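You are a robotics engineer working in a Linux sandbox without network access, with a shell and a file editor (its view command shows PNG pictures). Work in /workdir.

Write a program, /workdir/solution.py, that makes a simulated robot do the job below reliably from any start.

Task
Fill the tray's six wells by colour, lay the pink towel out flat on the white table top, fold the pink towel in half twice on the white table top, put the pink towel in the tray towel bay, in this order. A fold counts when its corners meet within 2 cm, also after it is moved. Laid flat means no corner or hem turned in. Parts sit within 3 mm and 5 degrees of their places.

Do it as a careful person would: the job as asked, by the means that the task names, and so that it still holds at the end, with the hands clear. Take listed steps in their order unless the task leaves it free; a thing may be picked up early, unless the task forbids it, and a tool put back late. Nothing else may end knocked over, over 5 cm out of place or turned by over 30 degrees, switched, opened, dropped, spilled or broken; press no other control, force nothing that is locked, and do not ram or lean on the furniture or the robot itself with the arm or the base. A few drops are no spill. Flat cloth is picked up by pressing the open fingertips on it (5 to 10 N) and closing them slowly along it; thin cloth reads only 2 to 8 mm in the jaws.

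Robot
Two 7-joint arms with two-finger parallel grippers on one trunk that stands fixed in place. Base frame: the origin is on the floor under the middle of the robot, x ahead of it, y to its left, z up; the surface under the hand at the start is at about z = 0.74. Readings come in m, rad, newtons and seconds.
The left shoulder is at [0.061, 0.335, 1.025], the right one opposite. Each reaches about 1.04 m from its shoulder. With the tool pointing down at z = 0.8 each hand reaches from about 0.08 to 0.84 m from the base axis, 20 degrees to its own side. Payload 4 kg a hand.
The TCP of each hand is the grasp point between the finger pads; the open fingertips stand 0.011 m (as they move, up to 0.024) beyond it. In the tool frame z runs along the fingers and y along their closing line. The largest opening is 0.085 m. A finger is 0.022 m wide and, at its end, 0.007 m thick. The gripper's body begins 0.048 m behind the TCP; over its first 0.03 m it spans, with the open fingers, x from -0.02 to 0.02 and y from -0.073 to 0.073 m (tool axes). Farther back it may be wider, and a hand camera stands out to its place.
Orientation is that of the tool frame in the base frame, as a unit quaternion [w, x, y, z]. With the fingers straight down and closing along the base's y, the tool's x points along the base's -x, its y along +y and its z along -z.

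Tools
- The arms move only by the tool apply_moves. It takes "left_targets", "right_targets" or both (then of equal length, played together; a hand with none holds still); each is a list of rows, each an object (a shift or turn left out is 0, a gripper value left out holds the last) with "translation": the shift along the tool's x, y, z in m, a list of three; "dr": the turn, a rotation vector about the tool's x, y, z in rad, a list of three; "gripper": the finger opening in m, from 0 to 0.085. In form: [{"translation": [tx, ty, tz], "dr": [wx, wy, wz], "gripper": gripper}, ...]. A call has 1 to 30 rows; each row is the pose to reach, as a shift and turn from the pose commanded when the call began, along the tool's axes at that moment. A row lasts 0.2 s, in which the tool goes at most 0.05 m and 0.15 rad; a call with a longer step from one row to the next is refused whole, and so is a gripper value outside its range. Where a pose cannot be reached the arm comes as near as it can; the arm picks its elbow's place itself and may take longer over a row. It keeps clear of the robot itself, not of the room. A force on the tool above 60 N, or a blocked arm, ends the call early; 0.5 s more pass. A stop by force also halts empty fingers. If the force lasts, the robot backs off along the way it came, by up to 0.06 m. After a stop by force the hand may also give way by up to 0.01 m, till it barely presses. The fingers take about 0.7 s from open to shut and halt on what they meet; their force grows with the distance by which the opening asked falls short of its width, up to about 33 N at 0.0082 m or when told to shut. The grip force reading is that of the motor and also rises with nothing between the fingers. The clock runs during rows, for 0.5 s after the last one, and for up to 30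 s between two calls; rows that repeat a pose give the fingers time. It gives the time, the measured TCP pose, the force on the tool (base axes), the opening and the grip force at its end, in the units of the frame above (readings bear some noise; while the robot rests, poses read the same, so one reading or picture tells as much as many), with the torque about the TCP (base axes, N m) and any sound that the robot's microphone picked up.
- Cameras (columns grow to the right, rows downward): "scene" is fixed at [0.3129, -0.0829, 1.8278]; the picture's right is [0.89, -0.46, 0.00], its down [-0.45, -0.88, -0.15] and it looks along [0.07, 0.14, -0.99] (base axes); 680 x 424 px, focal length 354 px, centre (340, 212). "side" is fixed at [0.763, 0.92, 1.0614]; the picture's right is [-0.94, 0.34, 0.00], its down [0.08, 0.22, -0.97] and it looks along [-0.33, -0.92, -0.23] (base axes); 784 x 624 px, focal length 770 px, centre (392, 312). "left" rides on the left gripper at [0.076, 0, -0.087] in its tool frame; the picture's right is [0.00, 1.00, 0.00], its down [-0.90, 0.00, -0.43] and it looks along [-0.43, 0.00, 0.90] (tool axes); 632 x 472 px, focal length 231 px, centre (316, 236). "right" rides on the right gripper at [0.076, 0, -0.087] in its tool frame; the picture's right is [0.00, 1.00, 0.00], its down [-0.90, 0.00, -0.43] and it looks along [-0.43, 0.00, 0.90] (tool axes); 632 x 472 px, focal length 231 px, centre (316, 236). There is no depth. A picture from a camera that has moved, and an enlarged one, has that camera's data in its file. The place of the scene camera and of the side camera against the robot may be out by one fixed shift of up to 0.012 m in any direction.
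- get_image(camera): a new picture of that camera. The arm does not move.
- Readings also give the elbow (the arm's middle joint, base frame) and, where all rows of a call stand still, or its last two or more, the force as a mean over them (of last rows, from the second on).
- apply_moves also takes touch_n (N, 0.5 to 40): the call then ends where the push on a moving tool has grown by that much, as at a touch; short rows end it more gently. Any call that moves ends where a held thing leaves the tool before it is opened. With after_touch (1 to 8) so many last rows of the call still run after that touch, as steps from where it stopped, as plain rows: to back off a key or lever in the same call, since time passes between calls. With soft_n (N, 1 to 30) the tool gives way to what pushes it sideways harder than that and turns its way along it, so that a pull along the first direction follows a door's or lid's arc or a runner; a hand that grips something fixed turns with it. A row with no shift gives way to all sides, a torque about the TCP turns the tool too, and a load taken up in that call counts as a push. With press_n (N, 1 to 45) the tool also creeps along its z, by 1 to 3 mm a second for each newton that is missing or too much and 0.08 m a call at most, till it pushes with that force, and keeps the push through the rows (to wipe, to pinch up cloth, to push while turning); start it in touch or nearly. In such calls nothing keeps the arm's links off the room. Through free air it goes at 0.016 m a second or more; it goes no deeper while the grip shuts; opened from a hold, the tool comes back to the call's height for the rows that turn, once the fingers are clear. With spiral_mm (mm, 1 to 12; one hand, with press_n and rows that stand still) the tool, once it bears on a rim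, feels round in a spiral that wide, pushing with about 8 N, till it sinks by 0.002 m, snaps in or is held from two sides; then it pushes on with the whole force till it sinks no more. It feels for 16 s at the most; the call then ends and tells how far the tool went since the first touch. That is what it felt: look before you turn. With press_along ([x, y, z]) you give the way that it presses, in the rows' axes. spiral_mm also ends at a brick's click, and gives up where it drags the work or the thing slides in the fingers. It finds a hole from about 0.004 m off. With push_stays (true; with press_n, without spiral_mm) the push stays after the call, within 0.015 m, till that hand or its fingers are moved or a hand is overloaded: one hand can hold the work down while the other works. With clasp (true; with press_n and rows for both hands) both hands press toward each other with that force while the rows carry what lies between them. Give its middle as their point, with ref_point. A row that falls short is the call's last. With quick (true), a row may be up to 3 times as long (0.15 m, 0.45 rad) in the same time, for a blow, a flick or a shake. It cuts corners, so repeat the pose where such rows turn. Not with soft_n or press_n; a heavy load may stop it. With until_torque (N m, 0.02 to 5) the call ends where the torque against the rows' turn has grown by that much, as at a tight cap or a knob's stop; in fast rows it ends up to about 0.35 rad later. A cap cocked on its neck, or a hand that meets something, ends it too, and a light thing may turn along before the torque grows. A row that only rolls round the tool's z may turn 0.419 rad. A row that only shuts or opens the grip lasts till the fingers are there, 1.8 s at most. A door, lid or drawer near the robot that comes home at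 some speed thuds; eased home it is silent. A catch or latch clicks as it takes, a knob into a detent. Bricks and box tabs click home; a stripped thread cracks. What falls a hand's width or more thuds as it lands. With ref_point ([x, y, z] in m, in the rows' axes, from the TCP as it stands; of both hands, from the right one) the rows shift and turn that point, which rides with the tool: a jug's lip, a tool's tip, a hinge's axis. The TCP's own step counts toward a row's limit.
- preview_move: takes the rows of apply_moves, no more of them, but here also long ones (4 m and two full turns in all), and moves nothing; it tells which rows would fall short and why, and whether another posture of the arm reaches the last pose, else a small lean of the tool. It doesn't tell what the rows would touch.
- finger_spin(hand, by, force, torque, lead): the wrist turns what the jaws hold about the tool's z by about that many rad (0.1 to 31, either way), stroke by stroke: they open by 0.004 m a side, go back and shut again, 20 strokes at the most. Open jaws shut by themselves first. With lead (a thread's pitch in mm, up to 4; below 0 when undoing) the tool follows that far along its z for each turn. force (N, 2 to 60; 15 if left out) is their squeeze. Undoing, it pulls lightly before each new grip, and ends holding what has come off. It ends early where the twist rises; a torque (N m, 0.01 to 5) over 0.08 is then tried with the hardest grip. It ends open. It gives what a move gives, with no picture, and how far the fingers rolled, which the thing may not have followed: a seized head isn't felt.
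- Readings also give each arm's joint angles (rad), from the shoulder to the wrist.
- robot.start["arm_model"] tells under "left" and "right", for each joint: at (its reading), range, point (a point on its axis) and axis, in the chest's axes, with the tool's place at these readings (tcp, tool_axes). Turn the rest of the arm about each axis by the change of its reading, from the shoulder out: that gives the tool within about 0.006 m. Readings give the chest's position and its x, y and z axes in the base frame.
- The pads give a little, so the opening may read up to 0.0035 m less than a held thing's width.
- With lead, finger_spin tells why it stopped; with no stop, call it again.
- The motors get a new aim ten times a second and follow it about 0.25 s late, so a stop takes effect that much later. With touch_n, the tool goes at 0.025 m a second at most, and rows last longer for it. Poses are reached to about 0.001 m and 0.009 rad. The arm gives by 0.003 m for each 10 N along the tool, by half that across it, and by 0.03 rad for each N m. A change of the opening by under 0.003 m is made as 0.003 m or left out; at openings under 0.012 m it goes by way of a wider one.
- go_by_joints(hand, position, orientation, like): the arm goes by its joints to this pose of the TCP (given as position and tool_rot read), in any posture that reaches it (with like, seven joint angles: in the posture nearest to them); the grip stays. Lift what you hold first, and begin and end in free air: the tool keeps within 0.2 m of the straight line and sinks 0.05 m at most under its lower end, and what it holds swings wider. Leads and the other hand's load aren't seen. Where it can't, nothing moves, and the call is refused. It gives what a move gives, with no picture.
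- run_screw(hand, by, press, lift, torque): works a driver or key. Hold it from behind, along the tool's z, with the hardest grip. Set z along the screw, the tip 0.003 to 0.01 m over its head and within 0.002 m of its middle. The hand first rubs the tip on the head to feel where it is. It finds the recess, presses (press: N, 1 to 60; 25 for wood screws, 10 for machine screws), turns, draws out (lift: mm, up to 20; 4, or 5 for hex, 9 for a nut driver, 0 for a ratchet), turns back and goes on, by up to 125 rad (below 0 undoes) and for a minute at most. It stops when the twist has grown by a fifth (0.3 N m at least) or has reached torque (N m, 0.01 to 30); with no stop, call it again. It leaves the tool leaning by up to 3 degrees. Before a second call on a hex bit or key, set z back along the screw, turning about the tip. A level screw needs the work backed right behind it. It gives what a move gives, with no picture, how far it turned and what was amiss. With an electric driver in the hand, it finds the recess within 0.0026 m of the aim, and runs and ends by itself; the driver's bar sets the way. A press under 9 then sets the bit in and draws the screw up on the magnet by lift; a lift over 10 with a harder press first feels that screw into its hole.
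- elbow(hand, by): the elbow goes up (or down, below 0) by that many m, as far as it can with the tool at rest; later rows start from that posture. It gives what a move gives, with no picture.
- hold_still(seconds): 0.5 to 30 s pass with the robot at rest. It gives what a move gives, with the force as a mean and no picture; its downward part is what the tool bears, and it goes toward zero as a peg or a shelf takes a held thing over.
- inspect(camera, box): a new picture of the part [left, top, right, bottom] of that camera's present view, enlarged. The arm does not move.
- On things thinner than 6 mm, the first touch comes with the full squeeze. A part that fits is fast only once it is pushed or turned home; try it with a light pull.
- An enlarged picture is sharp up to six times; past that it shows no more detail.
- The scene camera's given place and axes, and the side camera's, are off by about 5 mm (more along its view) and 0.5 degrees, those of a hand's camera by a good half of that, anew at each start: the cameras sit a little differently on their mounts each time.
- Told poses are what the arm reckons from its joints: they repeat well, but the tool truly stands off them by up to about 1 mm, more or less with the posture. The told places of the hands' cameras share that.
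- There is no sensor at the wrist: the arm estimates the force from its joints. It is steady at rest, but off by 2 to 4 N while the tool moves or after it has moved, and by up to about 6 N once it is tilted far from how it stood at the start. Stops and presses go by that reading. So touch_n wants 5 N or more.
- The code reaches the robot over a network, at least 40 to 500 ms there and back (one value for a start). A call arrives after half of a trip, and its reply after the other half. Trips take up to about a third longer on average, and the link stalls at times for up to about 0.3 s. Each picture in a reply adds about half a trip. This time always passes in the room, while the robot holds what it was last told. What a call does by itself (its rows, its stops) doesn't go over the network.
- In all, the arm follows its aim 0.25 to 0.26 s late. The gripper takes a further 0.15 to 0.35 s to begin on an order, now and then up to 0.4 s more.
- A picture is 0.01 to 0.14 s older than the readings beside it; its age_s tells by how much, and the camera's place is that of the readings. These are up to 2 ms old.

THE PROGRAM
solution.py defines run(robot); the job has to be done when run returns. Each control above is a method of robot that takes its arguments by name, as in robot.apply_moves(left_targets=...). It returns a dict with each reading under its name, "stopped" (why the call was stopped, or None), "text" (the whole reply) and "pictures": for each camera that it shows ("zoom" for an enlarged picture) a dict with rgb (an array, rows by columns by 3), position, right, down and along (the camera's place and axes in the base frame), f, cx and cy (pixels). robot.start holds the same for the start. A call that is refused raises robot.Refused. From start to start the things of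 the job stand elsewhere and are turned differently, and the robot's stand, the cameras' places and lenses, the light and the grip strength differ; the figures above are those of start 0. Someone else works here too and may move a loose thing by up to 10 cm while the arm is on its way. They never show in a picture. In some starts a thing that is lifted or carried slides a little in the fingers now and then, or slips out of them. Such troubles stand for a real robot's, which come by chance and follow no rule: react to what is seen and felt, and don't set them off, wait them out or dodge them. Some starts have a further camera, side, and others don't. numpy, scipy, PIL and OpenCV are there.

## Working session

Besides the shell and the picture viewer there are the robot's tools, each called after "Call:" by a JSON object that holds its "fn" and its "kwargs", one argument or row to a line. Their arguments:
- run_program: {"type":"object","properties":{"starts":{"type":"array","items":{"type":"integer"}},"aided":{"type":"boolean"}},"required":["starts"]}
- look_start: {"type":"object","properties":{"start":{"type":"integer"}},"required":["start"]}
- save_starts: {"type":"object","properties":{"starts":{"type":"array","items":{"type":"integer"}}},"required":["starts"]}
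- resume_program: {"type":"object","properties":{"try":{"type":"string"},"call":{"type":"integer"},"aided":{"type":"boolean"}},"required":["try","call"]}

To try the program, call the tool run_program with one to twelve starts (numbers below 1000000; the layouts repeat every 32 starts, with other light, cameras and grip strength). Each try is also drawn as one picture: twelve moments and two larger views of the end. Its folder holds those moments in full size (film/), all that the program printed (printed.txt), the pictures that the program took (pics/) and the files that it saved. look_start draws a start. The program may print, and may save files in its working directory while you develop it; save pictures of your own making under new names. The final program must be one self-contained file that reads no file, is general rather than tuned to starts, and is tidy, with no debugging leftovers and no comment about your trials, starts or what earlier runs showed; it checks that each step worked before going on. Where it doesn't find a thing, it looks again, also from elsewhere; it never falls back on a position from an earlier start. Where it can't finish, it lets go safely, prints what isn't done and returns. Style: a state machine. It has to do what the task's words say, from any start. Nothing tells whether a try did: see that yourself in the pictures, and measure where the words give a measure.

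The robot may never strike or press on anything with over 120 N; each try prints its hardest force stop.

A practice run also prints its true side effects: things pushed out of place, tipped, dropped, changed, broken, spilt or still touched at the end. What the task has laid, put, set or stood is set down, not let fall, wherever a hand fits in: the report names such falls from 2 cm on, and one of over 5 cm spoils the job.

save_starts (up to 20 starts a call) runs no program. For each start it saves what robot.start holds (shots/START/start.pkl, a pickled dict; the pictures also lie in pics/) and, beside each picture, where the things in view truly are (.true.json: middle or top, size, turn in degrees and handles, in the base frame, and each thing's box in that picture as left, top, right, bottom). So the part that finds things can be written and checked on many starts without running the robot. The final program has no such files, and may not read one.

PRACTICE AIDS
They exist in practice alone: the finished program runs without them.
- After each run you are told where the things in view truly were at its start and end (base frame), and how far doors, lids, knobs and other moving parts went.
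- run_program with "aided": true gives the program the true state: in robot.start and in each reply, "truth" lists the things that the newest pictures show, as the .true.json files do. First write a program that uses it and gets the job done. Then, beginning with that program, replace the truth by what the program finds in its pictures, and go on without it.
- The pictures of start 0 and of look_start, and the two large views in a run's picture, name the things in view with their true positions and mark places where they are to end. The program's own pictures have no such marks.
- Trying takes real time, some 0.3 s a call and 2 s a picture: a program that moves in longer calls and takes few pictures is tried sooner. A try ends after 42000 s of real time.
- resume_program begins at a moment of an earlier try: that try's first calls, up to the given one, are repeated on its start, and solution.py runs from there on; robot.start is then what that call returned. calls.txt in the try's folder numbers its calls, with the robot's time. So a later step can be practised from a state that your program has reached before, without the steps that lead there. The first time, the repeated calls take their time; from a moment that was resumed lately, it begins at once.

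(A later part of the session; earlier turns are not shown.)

```bash
cd /workdir/dev; cat src/30_things* 
```

```text
# ------------------------------------------------------------------ the parts and the tray

@dataclass(frozen=True)
class Kind:
    """A part's shape: radii at heights above its foot, as far as it has its colour."""
    colour: str
    profile: tuple
    height: float
    grip_at: float      # height of the place that is taken between the pads
    plain_at: tuple     # heights without a label

    @property
    def radius(self):
        return max(r for r, _ in self.profile)

    @property
    def has_head(self):
        return self.colour == "purple"

    @property
    def flat_top(self):
        return self.profile[-1][1] == self.height

    @property
    def grip_width(self):
        return 2 * (HEAD_RADIUS if self.has_head else self.radius)


HEAD_RADIUS, HEAD_AT, HEAD_HALF = 0.009, 0.104, 0.025
HEAD_PROFILE = ((0.005, -0.018), (0.009, -0.014), (0.009, 0.014), (0.005, 0.018))
KINDS = {k.colour: k for k in (
    Kind("green", ((.026, 0), (.027, .001), (.027, .045), (.026, .046)), .046, .037, (.008, .025, .042)),
    Kind("orange", ((.019, 0), (.020, .001), (.020, .0485), (.0185, .050)), .050, .038, (.006, .040, .048)),
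    Kind("black", ((.0155, 0), (.0165, .001), (.0165, .0505), (.015, .052)), .052, .039, (.007, .042, .050)),
    Kind("red", ((.010, 0), (.011, .001), (.011, .0595), (.009, .062)), .062, .044, (.008, .045, .058)),
    Kind("blue", ((.013, 0), (.014, .001), (.014, .062), (.012, .069)), .086, .050, (.006, .016, .056)),
    Kind("purple", ((.005, 0), (.006, .001), (.006, .088)), .113, .091, (.030, .050, .070, .104)))}

TRAY_HEIGHT = 0.024
TRAY_FLOOR = 0.005
RING_WIDTH = 0.006
TRAY_HALF = np.array([0.109, 0.152])    # along the row of wells, and from the bay to the wells
BAY_SHIFT = -0.044
BAY_HALF = 0.101
CIRCLE = heading(np.linspace(0, 2 * math.pi, 48, endpoint=False))


class Part:
    """A part at a place; the z of rot is its axis, the x that of the roller's head."""

    def __init__(self, kind, foot, rot=np.eye(3)):
        self.kind, self.foot, self.rot = kind, np.array(foot, float), rot

    def at(self, height):
        return self.foot + height * self.rot[:, 2]

    @property
    def tilt(self):
        return math.acos(np.clip(self.rot[2, 2], -1, 1))

    def pieces(self):
        pieces = [np.vstack([at_height(CIRCLE * r, z) for r, z in self.kind.profile])]
        if self.kind.has_head:
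            head = np.vstack([at_height(CIRCLE * r, x) for r, x in HEAD_PROFILE])
            pieces.append(head[:, [2, 0, 1]] + UP * HEAD_AT)
        return [self.foot + p @ self.rot.T for p in pieces]

    def cap(self):
        """The piece that stands on the coloured body, if there is one."""
        radius, body_top = self.kind.profile[-1]
        if self.kind.has_head or self.kind.flat_top:
            return []
        return [self.foot + np.vstack([at_height(CIRCLE * radius, z) for z in (body_top, self.kind.height)]) @ self.rot.T]

    def surface(self):
        """Points all over the part and under its overhang, for keeping clear of it."""
        kind = self.kind
        heights = np.linspace(0, kind.height, round(kind.height / 0.008))
        points = [at_height(CIRCLE[::3] * kind.radius, z) for z in heights]
        if kind.has_head:
            points += [at_height(CIRCLE[::12] * HEAD_RADIUS, x)[:, [2, 0, 1]] + UP * z
                       for x in np.linspace(-HEAD_HALF, HEAD_HALF, 7) for z in (HEAD_AT, 0.08, 0.055)]
        return self.foot + np.vstack(points) @ self.rot.T

    def fitted(self, view, freedoms, reach, above=0.0):
        """The part as its outline above a level fits the picture best, and the share of it that fits."""
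        def outline(foot, rot):
            part = Part(self.kind, foot, rot)
            points, normals = silhouette(view, part.pieces(), part.cap())
            return [(self.kind.colour, points[points[:, 2] > above], normals[points[:, 2] > above])]
        foot, rot, share = fit_outline(view, outline, self.foot, self.rot, freedoms, reach)
        return Part(self.kind, foot, rot), share

    def best_fitted(self, view, freedoms, offsets):
        """The best of several fits that begin at offsets from here."""
        fits = [Part(self.kind, self.foot + offset, self.rot).fitted(view, freedoms, 0.005) for offset in offsets]
        return max(fits, key=lambda fit: fit[1] - 8 * norm(fit[0].foot - self.foot))

    def overlap(self, view):
        """How well the part's outline and its colour cover each other near it, 0 to 1."""
        drawn = view.covered_by(self.pieces())
        rim = max(2, round(0.006 * view.f / norm(self.foot - view.place)))
        around = (cv2.dilate(drawn, np.ones((2 * rim + 1,) * 2)) > drawn) & (view.hidden == 0)
        drawn = drawn > view.covered_by(self.cap())
        inside = drawn & (view.hidden == 0)
        mask = view.mask(self.kind.colour)
        return max(0.0, (mask[inside].sum() - mask[around].sum()) / max(inside.sum(), 0.5 * drawn.sum(), 1))


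def standing_scores(view, kind, feet):
    """For each foot, how much the view looks as if the part stood there (NaN if hidden).
    The top counts most, since a glossy side seen from above mirrors the table."""
    mask = view.mask(kind.colour)
    facing = at_height(unit((view.place - feet)[:, :2]), 0.0)[:, None]
    aside = at_height(left_of(facing), 0.0)

    def ring(degrees, radius, heights):
        turn = heading(np.radians(degrees))
        around = feet[:, None] + radius * (turn[:, :1] * facing + turn[:, 1:] * aside)
        return view.project(np.concatenate([around + UP * z for z in heights], 1))
    inner = [ring([-40, 0, 40], 0.8 * kind.radius, kind.plain_at)]
    outer = [ring([-90, 90], kind.radius + 0.007, kind.plain_at[:3])]
    if kind.flat_top:
        inner.append(ring(range(0, 360, 20), kind.radius - 0.003, [kind.height]))
        outer.append(ring(range(105, 256, 30), kind.radius + 0.005, [kind.height]))
    inner, outer = np.concatenate(inner, 1), np.concatenate(outer, 1)
    scores = view.sample(mask, inner).mean(1) - view.sample(mask, outer).mean(1)
    return np.where(view.sees(inner).mean(1) > 0.8, scores, np.nan)


def find_standing(views, kind, feet):
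    """The standing part among the given feet that the views agree on best, or None."""
    scores = np.array([standing_scores(v, kind, feet) for v in views])
    agreed = np.nansum(scores, 0) / (np.isfinite(scores).sum(0) + 0.3)
    best = agreed.argmax()
    if agreed[best] < 0.25:
        return None
    able = [v for v, s in zip(views, scores) if s[best] > 0.2]
    view = min(able, key=lambda v: norm(v.place - feet[best]) / v.f)
    part = Part(kind, feet[best])
    if not kind.flat_top:
        sight = at_height(unit((feet[best] - view.place)[:2]), 0.0)
        spins = np.arange(0, math.pi, math.pi / 12) if kind.has_head else [0.0]

        def likeness(part):
            return sum(part.overlap(v) for v in able)
        part = max((Part(kind, part.foot, turn_about(UP * s)) for s in spins), key=likeness)
        part = max((Part(kind, part.foot + d * sight, part.rot) for d in np.arange(-0.021, 0.022, 0.003)), key=likeness)
    part, _ = part.fitted(view, shifts(LEVEL, 0.004) + turns([UP], 0.3 * kind.has_head), 0.005)
    return part if part.overlap(view) > 0.2 else None


def grid(low, high, step):
    xs, ys = (np.arange(a, b, step) for a, b in zip(low, high))
    return np.stack(np.meshgrid(xs, ys, indexing="ij"), -1)


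class Tray:
    """The tray: the middle of its top, its turn, and each well's place on it by colour."""

    def __init__(self, top, rot, wells):
        self.top, self.rot, self.wells = np.array(top, float), rot, wells

    def place(self, xy, z=0.0):
        return self.top + at_height(xy, z) @ self.rot.T

    def well(self, colour):
        return self.place(self.wells[colour])

    def seat(self, colour):
        return self.place(self.wells[colour], TRAY_FLOOR - TRAY_HEIGHT)

    def ring(self, colour, wider=0.0):
        return self.place(self.wells[colour] + CIRCLE * (KINDS[colour].radius + RING_WIDTH + wider))

    def rings(self):
        return np.vstack([self.ring(c) for c in self.wells])

    def covers(self, points, margin=0.0):
        return (np.abs(((at_height(points, 0.0) - self.top) @ self.rot)[..., :2]) < TRAY_HALF + margin).all(-1)

    def ring_outline(self, view, colour):
        points = self.ring(colour)
        pixels = view.project(points)
        normals = left_of(unit(np.roll(pixels, -1, 0) - np.roll(pixels, 1, 0)))
        return points, normals * np.sign(((pixels - pixels.mean(0)) * normals).sum())

    def fitted(self, view, reach, colours=None, rise=0.0):
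        """The tray as its rings fit the picture best, and the share of them that fits."""
        def outline(top, rot):
            return [(c, *Tray(top, rot, self.wells).ring_outline(view, c)) for c in colours or self.wells]
        middle = self.rings().mean(0) - self.top
        freedoms = shifts(LEVEL, reach) + shifts([UP], rise) + turns([UP], 5 * reach, middle)
        top, rot, share = fit_outline(view, outline, self.top, self.rot, freedoms, reach)
        return Tray(top, rot, self.wells), share

    def followed(self, view, reach=0.014):
        """Like fitted, for a tray that may have slid some way."""
        steps = at_height(grid((-reach, -reach), (reach, reach), 0.002).reshape(-1, 2), 0.0)
        score = -norm(steps)
        for colour in self.wells:
            inside, outside = (view.sample(view.mask(colour), view.project(self.ring(colour, wider) + steps[:, None]))
                               for wider in (-0.003, 0.003))
            score += (inside * (1 - outside)).sum(1)
        return Tray(self.top + steps[score.argmax()], self.rot, self.wells).fitted(view, 0.004)


def plan_map(views, colour, places, z):
    """For each place on a level, the share of the views that show the colour there."""
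    shown = seen = 0
    for view in views:
        pixels = view.project(at_height(places, z))
        shown = shown + view.sample(view.mask(colour), pixels)
        seen = seen + view.sees(pixels)
    return (shown / np.maximum(seen, 1)).astype(np.float32)


def largest_patch(mask):
    count, labels, stats, _ = cv2.connectedComponentsWithStats(mask.astype(np.uint8))
    return labels == 1 + stats[1:, cv2.CC_STAT_AREA].argmax() if count > 1 else np.zeros(mask.shape, bool)


def find_tray(views, table_z, wells=None):
    """The tray by its wood, and the wells by their coloured rings unless they are known."""
    step, top_z = 0.002, table_z + TRAY_HEIGHT
    places = grid((0.15, -0.5), (0.95, 0.7), step)
    wood = cv2.morphologyEx((plan_map(views, "wood", places, top_z) > 0.4).astype(np.uint8),
                            cv2.MORPH_CLOSE, np.ones((3, 3)))
    wood = largest_patch(wood)
    if wood.sum() < 50:
        return None
    middle, sides, degrees = cv2.minAreaRect((places[wood] * 1000).astype(np.float32))
    if np.abs(np.sort(sides) / 2000 - TRAY_HALF).max() > 0.012:
        return None
    rot = turn_about(UP * math.radians(degrees + (90 if sides[0] > sides[1] else 0)))
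    tray = Tray(at_height(np.array(middle) / 1000, top_z), rot, wells or {})
    strip = grid((-TRAY_HALF[0], BAY_SHIFT + BAY_HALF), TRAY_HALF, step)

    def colours_on(spots):
        return {c: plan_map(views, c, tray.place(spots), top_z) for c in KINDS}
    ends = [colours_on(strip), colours_on(-strip)]
    amounts = [sum(np.sqrt(m.sum()) for m in end.values()) for end in ends]
    if amounts[1] > amounts[0]:
        tray.rot = rot @ turn_about(UP * math.pi)
    if not wells:
        for colour, shown in ends[int(amounts[1] > amounts[0])].items():
            radius = (KINDS[colour].radius + RING_WIDTH) / step
            distance = norm(grid((-25, -25), (26, 26), 1))
            disc, around = distance < radius, np.abs(distance - radius - 2) < 1.5
            match = cv2.filter2D(shown, -1, disc / disc.sum() - around / around.sum(), borderType=cv2.BORDER_CONSTANT)
            if match.max() < 0.25:
                return None
            tray.wells[colour] = strip[np.unravel_index(match.argmax(), match.shape)]
    return tray


def calibrate(views, tray):
    """Finds the camera's seat on its mount, the tray's height and the wells' exact places
    from views of the rings from several sides. Returns mount, tray and the misfit."""
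    colours = list(tray.wells)
    edges = []
    for view in views:
        pixels, which = [], []
        near, _ = tray.followed(view)
        for k, colour in enumerate(colours):
            alone, share = near.fitted(view, 0.004, [colour], rise=0.008)
            points, normals = alone.ring_outline(view, colour)
            offset, found, _ = view.edges(colour, view.project(points), normals, 4)
            if share > 0.5:
                pixels.append((view.project(points) + offset[:, None] * normals)[found])
                which += [k] * found.sum()
        if pixels:
            edges.append((view, np.vstack(pixels), np.array(which)))
    if len(edges) < 3 or len(set(np.concatenate([which for _, _, which in edges]))) < len(colours):
        raise Setback("the wells' rings are not seen well enough")
    radii = np.array([KINDS[c].radius + RING_WIDTH for c in colours])
    doubts = np.r_[[0.003] * 3, [0.006] * 3, 0.0003, 0.0003, [0.01] * 2 * len(colours)]
    first = np.array([tray.well(c)[:2] for c in colours])

    def misfits(x):
        values = x * doubts
        centres = first + values[8:].reshape(-1, 2)
        result = []
        for view, pixels, which in edges:
            view.remount(values[:6])
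            ground = view.on_level(pixels, tray.top[2] + values[6])[:, :2]
            result.append((norm(ground - centres[which]) - radii[which] - values[7]) / 0.0005)
        return np.concatenate(result + [x])
    solution = least_squares(misfits, np.zeros(len(doubts)), loss="soft_l1")
    values = solution.x * doubts
    centres = at_height(first + values[8:].reshape(-1, 2), 0.0)
    shift = at_height((centres[:, :2] - first).mean(0), values[6])
    wells = dict(zip(colours, ((centres - at_height(tray.top + shift, 0.0)) @ tray.rot)[:, :2]))
    return values[:6], Tray(tray.top + shift, tray.rot, wells), 0.0005 * np.median(np.abs(solution.fun))
```

```bash
cd /workdir/dev; cat src/40_wells* 
```

```text
# ------------------------------------------------------------------ filling the wells

PAD_DEPTH = 0.012       # from the fingertips to the middle of the hold
APPROACH_GAP = 0.014    # how much wider than a part the jaws are as they come down
RELEASE_GAP = 0.007
SQUEEZE = 0.004
TILTS = (0.0, -0.15, 0.15, -0.3, 0.3, -0.42)
TRAVEL_HEIGHT = 0.165   # of the TCP over the table; the fingers clear every part


def hold_pose(kind, foot, yaw, tilt):
    """The pose that holds a standing part, tilted about the jaws' closing line."""
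    pose = Pose(foot, yaw, tilt * heading(yaw))
    return pose.but(by=UP * kind.grip_at - pose.rot[:, 2] * (tip_length(kind.grip_width) - PAD_DEPTH))


def risk(clearance):
    return 30 * np.exp(-np.minimum(clearance, 0.03) / 0.002)


class Holds:
    """The reachable poses that hold a part at a place, and what each of them risks."""

    def __init__(self, arms, hand, part, gap, others, clutter, any_spin=True):
        kind = part.kind
        middle = arms.middle_yaw(hand, part.foot)
        first, count = (0.0, 24) if any_spin else (angle_of(part.rot[:, 0]), 2)
        yaws = [nearest_turn(first + 2 * math.pi * k / count, middle) for k in range(count)]
        options = [(tilt, hold_pose(kind, part.foot, yaw, tilt)) for yaw in yaws for tilt in TILTS]
        options = [(tilt, pose) for tilt, pose in options
                   if arms.reaches(hand, pose) and arms.reaches(hand, pose.but(by=UP * 0.06))]
        self.tilts = np.array([tilt for tilt, _ in options])
        self.poses = [pose for _, pose in options]

        def clearances(points):
            points = points[norm((points - part.foot)[:, :2]) < 0.14]
            return np.array([pose.clearance(kind.grip_width + gap, points).min(initial=1.0) for pose in self.poses])
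        self.own_cost = (np.abs(self.tilts) + 0.1 * np.array([pose.yaw - middle for pose in self.poses]) ** 2
                         + 0.1 * risk(clearances(clutter)))
        self.risks = {colour: risk(clearances(points)) for colour, points in others.items()}

    def best(self, present, tilt):
        """The cost and the pose of the best hold at a tilt, among the parts that are present."""
        costs = self.own_cost + sum(self.risks[colour] for colour in present if colour in self.risks)
        costs = np.where(self.tilts == tilt, costs, 1e6)
        return (costs.min(), self.poses[costs.argmin()]) if self.poses else (1e6, None)


class WellFiller:
    """The states that bring the parts to their wells."""

    def __init__(self, arms, eyes):
        self.arms, self.eyes = arms, eyes
        self.hand = "left"
        self.tray = None
        self.loose = {}             # the parts on the table, by colour
        self.seated = {}            # the turn of each part that is in its well
        self.clutter = np.zeros((0, 3))
        self.target = None          # the colour in work
        self.take_at = self.set_at = self.tilt = None
        self.held = None            # the part in the hand, in the tool's frame

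    # -- looking

    def in_well(self, colour):
        return Part(KINDS[colour], self.tray.seat(colour), self.seated.get(colour, np.eye(3)))

    def lookouts(self):
        """Views of the table from one place after another."""
        for x, y, lean in ((0.42, 0.22, 0.0), (0.66, 0.25, 0.3), (0.50, 0.45, 0.1), (0.52, 0.0, 0.2)):
            yaw = nearest_turn(math.pi, self.arms.middle_yaw(self.hand, (x, y)))
            pose = Pose((x, y, self.eyes.table_z + 0.33), yaw, (lean, 0.0))
            self.travel(self.arms.leant_into_reach(self.hand, pose))
            yield self.eyes.look(self.hand)

    def travel(self, pose, height=TRAVEL_HEIGHT):
        """Goes up, across and down to a pose."""
        now = self.arms.aim[self.hand]
        level = self.eyes.table_z + height
        path = [self.arms.leant_into_reach(self.hand, p.but(z=level)) if p.xyz[2] < level else p for p in (now, pose)]
        across = [self.arms.leant_into_reach(self.hand, path[0].towards(path[1], k / 6)) for k in range(1, 6)]
        far = norm(pose.xyz - now.xyz) > 0.1
        self.arms.go({self.hand: [path[0].but(), *(across if far else []), path[1], pose]})

    def places_near(self, middle, reach, step=0.004):
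        feet = at_height(grid(middle[:2] - reach, middle[:2] + reach, step).reshape(-1, 2), self.eyes.table_z)
        return feet[~self.tray.covers(feet)]

    def locate_tray(self):
        """Finds the tray, and learns from its rings how the hand's camera sits."""
        views = []
        for view in self.lookouts():
            views.append(view)
            tray = find_tray(views, self.eyes.table_z)
            if tray:
                break
        else:
            raise Setback("the tray is not in sight")
        middle = tray.rings().mean(0)
        views = []
        for turn in (-1.6, 0.0, 1.6):
            pose = Pose(at_height(middle, self.eyes.table_z + TRAVEL_HEIGHT), self.arms.middle_yaw(self.hand, middle) + turn)
            self.travel(self.arms.leant_into_reach(self.hand, pose.but(by=-0.025 * pose.rot[:, 0])))
            views.append(self.eyes.close_up(self.eyes.look(self.hand), self.hand, tray.rings(), margin=25))
        mount, tray, misfit = calibrate(views, tray)
        if misfit > 0.0003:
            raise Setback("the views of the rings do not agree")
        self.eyes.mount[self.hand], self.tray = mount, tray
        note('mount', mount * 1000, misfit, tray.top, 'cam-tcp', (views[-1].told_place - self.arms.pose(self.hand).xyz - self.arms.pose(self.hand).rot @ [.0763, 0, -.087]) * 1000)
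        return "survey"

    def follow_tray(self, views):
        """Brings the tray's place up to date; says whether it was seen."""
        for view in views:
            for guess in (self.tray, find_tray([view], self.eyes.table_z, self.tray.wells)):
                if guess:
                    tray, share = guess.followed(view)
                    if share > 0.5:
                        self.tray = tray
                        return True
        return False

    def survey(self):
        """Finds the parts that are not yet in their wells."""
        views = []
        wanted = [colour for colour in KINDS if colour not in self.seated]
        for view in self.lookouts():
            views.append(view)
            if len(views) > 1:
                self.follow_tray(views)
                for seen in views:
                    self.hide_wells(seen)
                feet = self.places_near(np.array([0.6, 0.15]), np.array([0.38, 0.45]))
                found = {colour: find_standing(views, KINDS[colour], feet) for colour in wanted}
                self.loose = {colour: part for colour, part in found.items() if part}
                if len(self.loose) == len(wanted):
                    break
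        if not self.loose:
            raise Setback("no part is in sight")
        note('found', {c: terr(p) for c, p in self.loose.items()})
        self.map_clutter(views)
        return "choose"

    def map_clutter(self, views):
        """Notes where the towel and the wooden things are, to keep the fingers off them."""
        places = grid((0.2, -0.3), (0.98, 0.6), 0.006).reshape(-1, 2)
        for part in self.loose.values():
            places = places[norm(places - part.foot[:2]) > part.kind.radius + 0.006]
        table_z = self.eyes.table_z
        self.clutter = np.vstack([at_height(places[plan_map(views, colour, places, table_z + seen_at) > 0.7], table_z + top)
                                  for colour, seen_at, top in (("wood", 0.024, 0.024), ("pink", 0.015, 0.04))])

    # -- planning

    def holds(self, colour):
        """The holds on a part where it stands and in its well."""
        loose = {c: part.surface() for c, part in self.loose.items() if c != colour}
        seats = {c: self.in_well(c).surface() for c in KINDS if c != colour}
        nothing = np.zeros((0, 3))
        part = self.loose[colour]
        return (Holds(self.arms, self.hand, part, APPROACH_GAP, loose,
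                      np.vstack([self.clutter, *(seats[c] for c in self.seated)]), not part.kind.has_head),
                Holds(self.arms, self.hand, self.in_well(colour), RELEASE_GAP, seats,
                      np.vstack([nothing, *loose.values()])))

    @staticmethod
    def best_transfer(holds, loose, seated):
        """The cost of the best way to move a part, the poses that take and set it, and their tilt."""
        ways = [(holds[0].best(loose, tilt), holds[1].best(seated, tilt), tilt) for tilt in TILTS]
        take, put, tilt = min(ways, key=lambda way: way[0][0] + way[1][0])
        return take[0] + put[0], take[1], put[1], tilt

    def choose(self):
        """Picks the part to go on with, from the order that leaves the fingers most room."""
        if len(self.seated) == len(KINDS):
            return "check wells"
        if not self.loose:
            return "survey"
        holds = {colour: self.holds(colour) for colour in self.loose}

        @functools.cache
        def best_order(left):
            if not left:
                return 0.0, None
            seated = set(KINDS) - left - (set(KINDS) - set(self.loose) - set(self.seated))
            return min((self.best_transfer(holds[c], left, seated)[0] + best_order(left - {c})[0]
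                        + 0.01 * len(left) * KINDS[c].height, c) for c in left)
        self.target = best_order(frozenset(self.loose))[1]
        self.plan(holds[self.target])
        return "approach"

    def plan(self, holds):
        cost, self.take_at, self.set_at, self.tilt = self.best_transfer(holds, self.loose, self.seated)
        if cost >= 1e6:
            raise Setback(f"the {self.target} part is out of reach")

    # -- moving a part

    def sight_target(self, reach):
        """Finds the target anew, in an enlarged picture. Returns the whole view and how far it has moved."""
        before = self.loose[self.target]
        whole = self.eyes.look(self.hand)
        self.hide_wells(whole)
        part = find_standing([whole], before.kind, self.places_near(before.foot, reach, 0.003))
        if part is None:
            raise Setback(f"the {self.target} part is no longer where it was")
        view = self.eyes.close_up(whole, self.hand, np.vstack(part.pieces()))
        sight = at_height(unit((part.foot - view.place)[:2]), 0.0)
        part, share = part.best_fitted(view, shifts(LEVEL, 0.005) + turns([UP], 0.3 * part.kind.has_head),
                                       np.outer([0, -0.007, 0.007], sight))
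        if share < 0.3:
            raise Setback(f"the {self.target} part's outline is not clear")
        note('sight', self.target, part.foot, share, terr(part))
        self.loose[self.target] = part
        return whole, norm(part.foot - before.foot)

    def approach(self):
        """Goes over the target and takes a closer look at it and at its neighbours."""
        kind = KINDS[self.target]
        height = max(TRAVEL_HEIGHT, kind.height + 0.07)
        over = self.take_at.but(z=self.eyes.table_z + height, grip=kind.grip_width + APPROACH_GAP)
        self.travel(self.arms.leant_into_reach(self.hand, over))
        whole, moved = self.sight_target(0.13)
        for colour, part in self.loose.items():
            if colour != self.target and norm(part.foot - self.loose[self.target].foot) < 0.16:
                self.loose[colour] = find_standing([whole], part.kind, self.places_near(part.foot, 0.12)) or part
        yaw = self.take_at.yaw
        self.plan(self.holds(self.target))
        return "approach" if moved > 0.03 or abs(self.take_at.yaw - yaw) > 0.8 else "grasp"

    def grasp(self):
        """Comes down round the target, closes on it and notes how it sits in the hand."""
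        arms, hand, kind = self.arms, self.hand, KINDS[self.target]
        above = UP * (kind.height - kind.grip_at + PAD_DEPTH + 0.018)
        self.travel(self.take_at.but(by=above), max(TRAVEL_HEIGHT, kind.height + 0.07))
        if self.sight_target(0.03)[1] > 0.008:
            return "approach"
        part = self.loose[self.target]
        yaw = nearest_turn(angle_of(part.rot[:, 0]), self.take_at.yaw, math.pi) if kind.has_head else self.take_at.yaw
        pose = hold_pose(kind, part.foot, yaw, self.tilt)
        arms.go({hand: pose.but(by=above - UP * 0.008)})
        arms.go({hand: pose}, touch_n=7)
        arms.grip(hand, kind.grip_width - SQUEEZE)
        if not self.has_part():
            raise Setback(f"the jaws missed the {self.target} part")
        pose = arms.pose(hand)
        self.held = Part(kind, (part.foot - pose.xyz) @ pose.rot * [1, 0, 1], pose.rot.T @ part.rot)
        del self.loose[self.target]
        return "carry"

    def has_part(self):
        width = KINDS[self.target].grip_width
        return abs(self.arms.width(self.hand) - width) < 0.003 and self.arms.reading[self.hand + "_grasp_force"] > 6

    def carried(self, pose):
        return Part(self.held.kind, pose.xyz + pose.rot @ self.held.foot, pose.rot @ self.held.rot)

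    def upright_at(self, foot):
        """The pose that holds the carried part upright with its foot at a place."""
        axis = self.carried(self.set_at).rot[:, 2]
        rot = turn_about(np.cross(axis, UP)) @ self.set_at.rot
        return Pose.of(foot - rot @ self.held.foot, rot, self.set_at.yaw)

    def headroom(self, start, end):
        """The height over the table at which a carried part's foot clears what is on its way."""
        way = np.linspace(start[:2], end[:2], 20)
        parts = [*self.loose.values(), *map(self.in_well, self.seated)]
        tops = [p.at(p.kind.height)[2] - self.eyes.table_z for p in parts if norm(way - p.foot[:2]).min() < 0.12]
        return max([0.065, *tops]) + 0.02

    def carry(self):
        """Takes the part to a place just beyond its well, from which the camera sees both apart."""
        part, well = self.carried(self.arms.pose(self.hand)), self.tray.well(self.target)
        beyond = well[:2] + (1.7 * part.kind.radius + 0.003) * heading(self.set_at.yaw)
        pose = self.upright_at(at_height(beyond, self.eyes.table_z + self.headroom(part.foot, well)))
        self.travel(self.arms.leant_into_reach(self.hand, pose), pose.xyz[2] - self.eyes.table_z)
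        if self.sight_well() > 0.015:
            seats = {c: self.in_well(c).surface() for c in self.seated}
            holds = Holds(self.arms, self.hand, self.in_well(self.target), RELEASE_GAP, seats, np.zeros((0, 3)))
            self.set_at = holds.best(self.seated, self.tilt)[1] or self.set_at
            return "carry"
        return "insert"

    def sight_well(self):
        """Measures the part in the hand and the tray in one picture. Returns how far the well has moved."""
        if not self.has_part():
            raise Setback(f"the {self.target} part has slipped out")
        pose, before = self.arms.pose(self.hand), self.tray.well(self.target)
        part = self.carried(pose)
        whole = self.eyes.look(self.hand)
        self.hide_parts(whole, part)
        if not self.follow_tray([whole]):
            raise Setback("the tray is no longer where it was")
        view = self.eyes.close_up(whole, self.hand, np.vstack([*part.pieces(), self.tray.ring(self.target, 0.012)]))
        across, closing, pivot = at_height(heading(pose.yaw), 0.0), pose.rot[:, 1], part.rot[:, 2] * part.kind.grip_at
        freedoms = (shifts([across], 0.003) + shifts([closing], 0.0015) + shifts([UP], 0.0005)
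                    + turns([closing], 0.06, pivot) + turns([across], 0.04 if part.kind.has_head else 0.005, pivot))
        fitted, share = part.best_fitted(view, freedoms, np.outer([0, -0.007, 0.007], across))
        note('held', self.target, (fitted.foot - part.foot) * 1000, 'share', share, 'tilt', math.degrees(fitted.tilt), terr(fitted))
        if share > 0.25:
            part = fitted
            self.held = Part(part.kind, (part.foot - pose.xyz) @ pose.rot, pose.rot.T @ part.rot)
        self.hide_parts(view, part)
        tray, share = self.tray.fitted(view, 0.003)
        if share > 0.4:
            self.tray = tray
        return norm(self.tray.well(self.target) - before)

    def hide_parts(self, view, *more):
        for part in (*map(self.in_well, self.seated), *more):
            view.hide(part.pieces() + part.cap(), 2)

    def hide_wells(self, view):
        view.hide([self.tray.ring(colour, 0.003) for colour in KINDS])
        self.hide_parts(view)

    def insert(self):
        """Lowers the part into its well, feeling for the floor. A touch on the rim tells anew how
        far the foot stands out of the jaws."""
        arms, hand = self.arms, self.hand
        well, seat = self.tray.well(self.target), self.tray.seat(self.target)
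        over = self.upright_at(at_height(well, self.carried(arms.aim[hand]).foot[2]))
        arms.go({hand: [arms.leant_into_reach(hand, over), self.upright_at(well + UP * 0.022)]}, speed=0.15, rest=1)
        touched = arms.move({hand: self.upright_at(seat - UP * 0.008)}, touch_n=7)
        if not self.has_part():
            raise Setback(f"the {self.target} part has slipped out")
        pose = arms.pose(hand)
        rise = self.carried(pose).foot[2] - well[2]
        note('rise', rise * 1000, touched and touched[:60], terr(self.carried(pose)))
        if rise < -0.004:
            return "release"
        self.held.foot += pose.rot.T @ UP * (-0.0005 - rise)
        return "carry"

    def release(self):
        """Lets go of the part, withdraws and looks whether it sits in its well."""
        arms, hand, colour = self.arms, self.hand, self.target
        spin = angle_of(self.carried(arms.pose(hand)).rot[:, 0])
        arms.grip(hand, KINDS[colour].grip_width + RELEASE_GAP)
        self.held = None
        self.seated[colour] = turn_about(UP * spin)
        arms.go({hand: arms.aim[hand].but(by=UP * 0.06)}, speed=0.15)
        return "choose"

    def check(self):
        """Looks at the wells from two sides: what stands out of each has to be its part."""
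        middle = self.tray.rings().mean(0)
        views = []
        for turn in (-1.3, 0.0, 1.3):
            pose = Pose(at_height(middle, self.eyes.table_z + 0.22), self.arms.middle_yaw(self.hand, middle) + turn)
            self.travel(self.arms.leant_into_reach(self.hand, pose.but(by=0.04 * pose.rot[:, 0])))
            points = np.vstack([piece for colour in KINDS for piece in self.in_well(colour).pieces()])
            views.append(self.eyes.close_up(self.eyes.look(self.hand), self.hand, points))
        stash('wells', views=views, tray=self.tray, seated=self.seated)
        return "find room"
```

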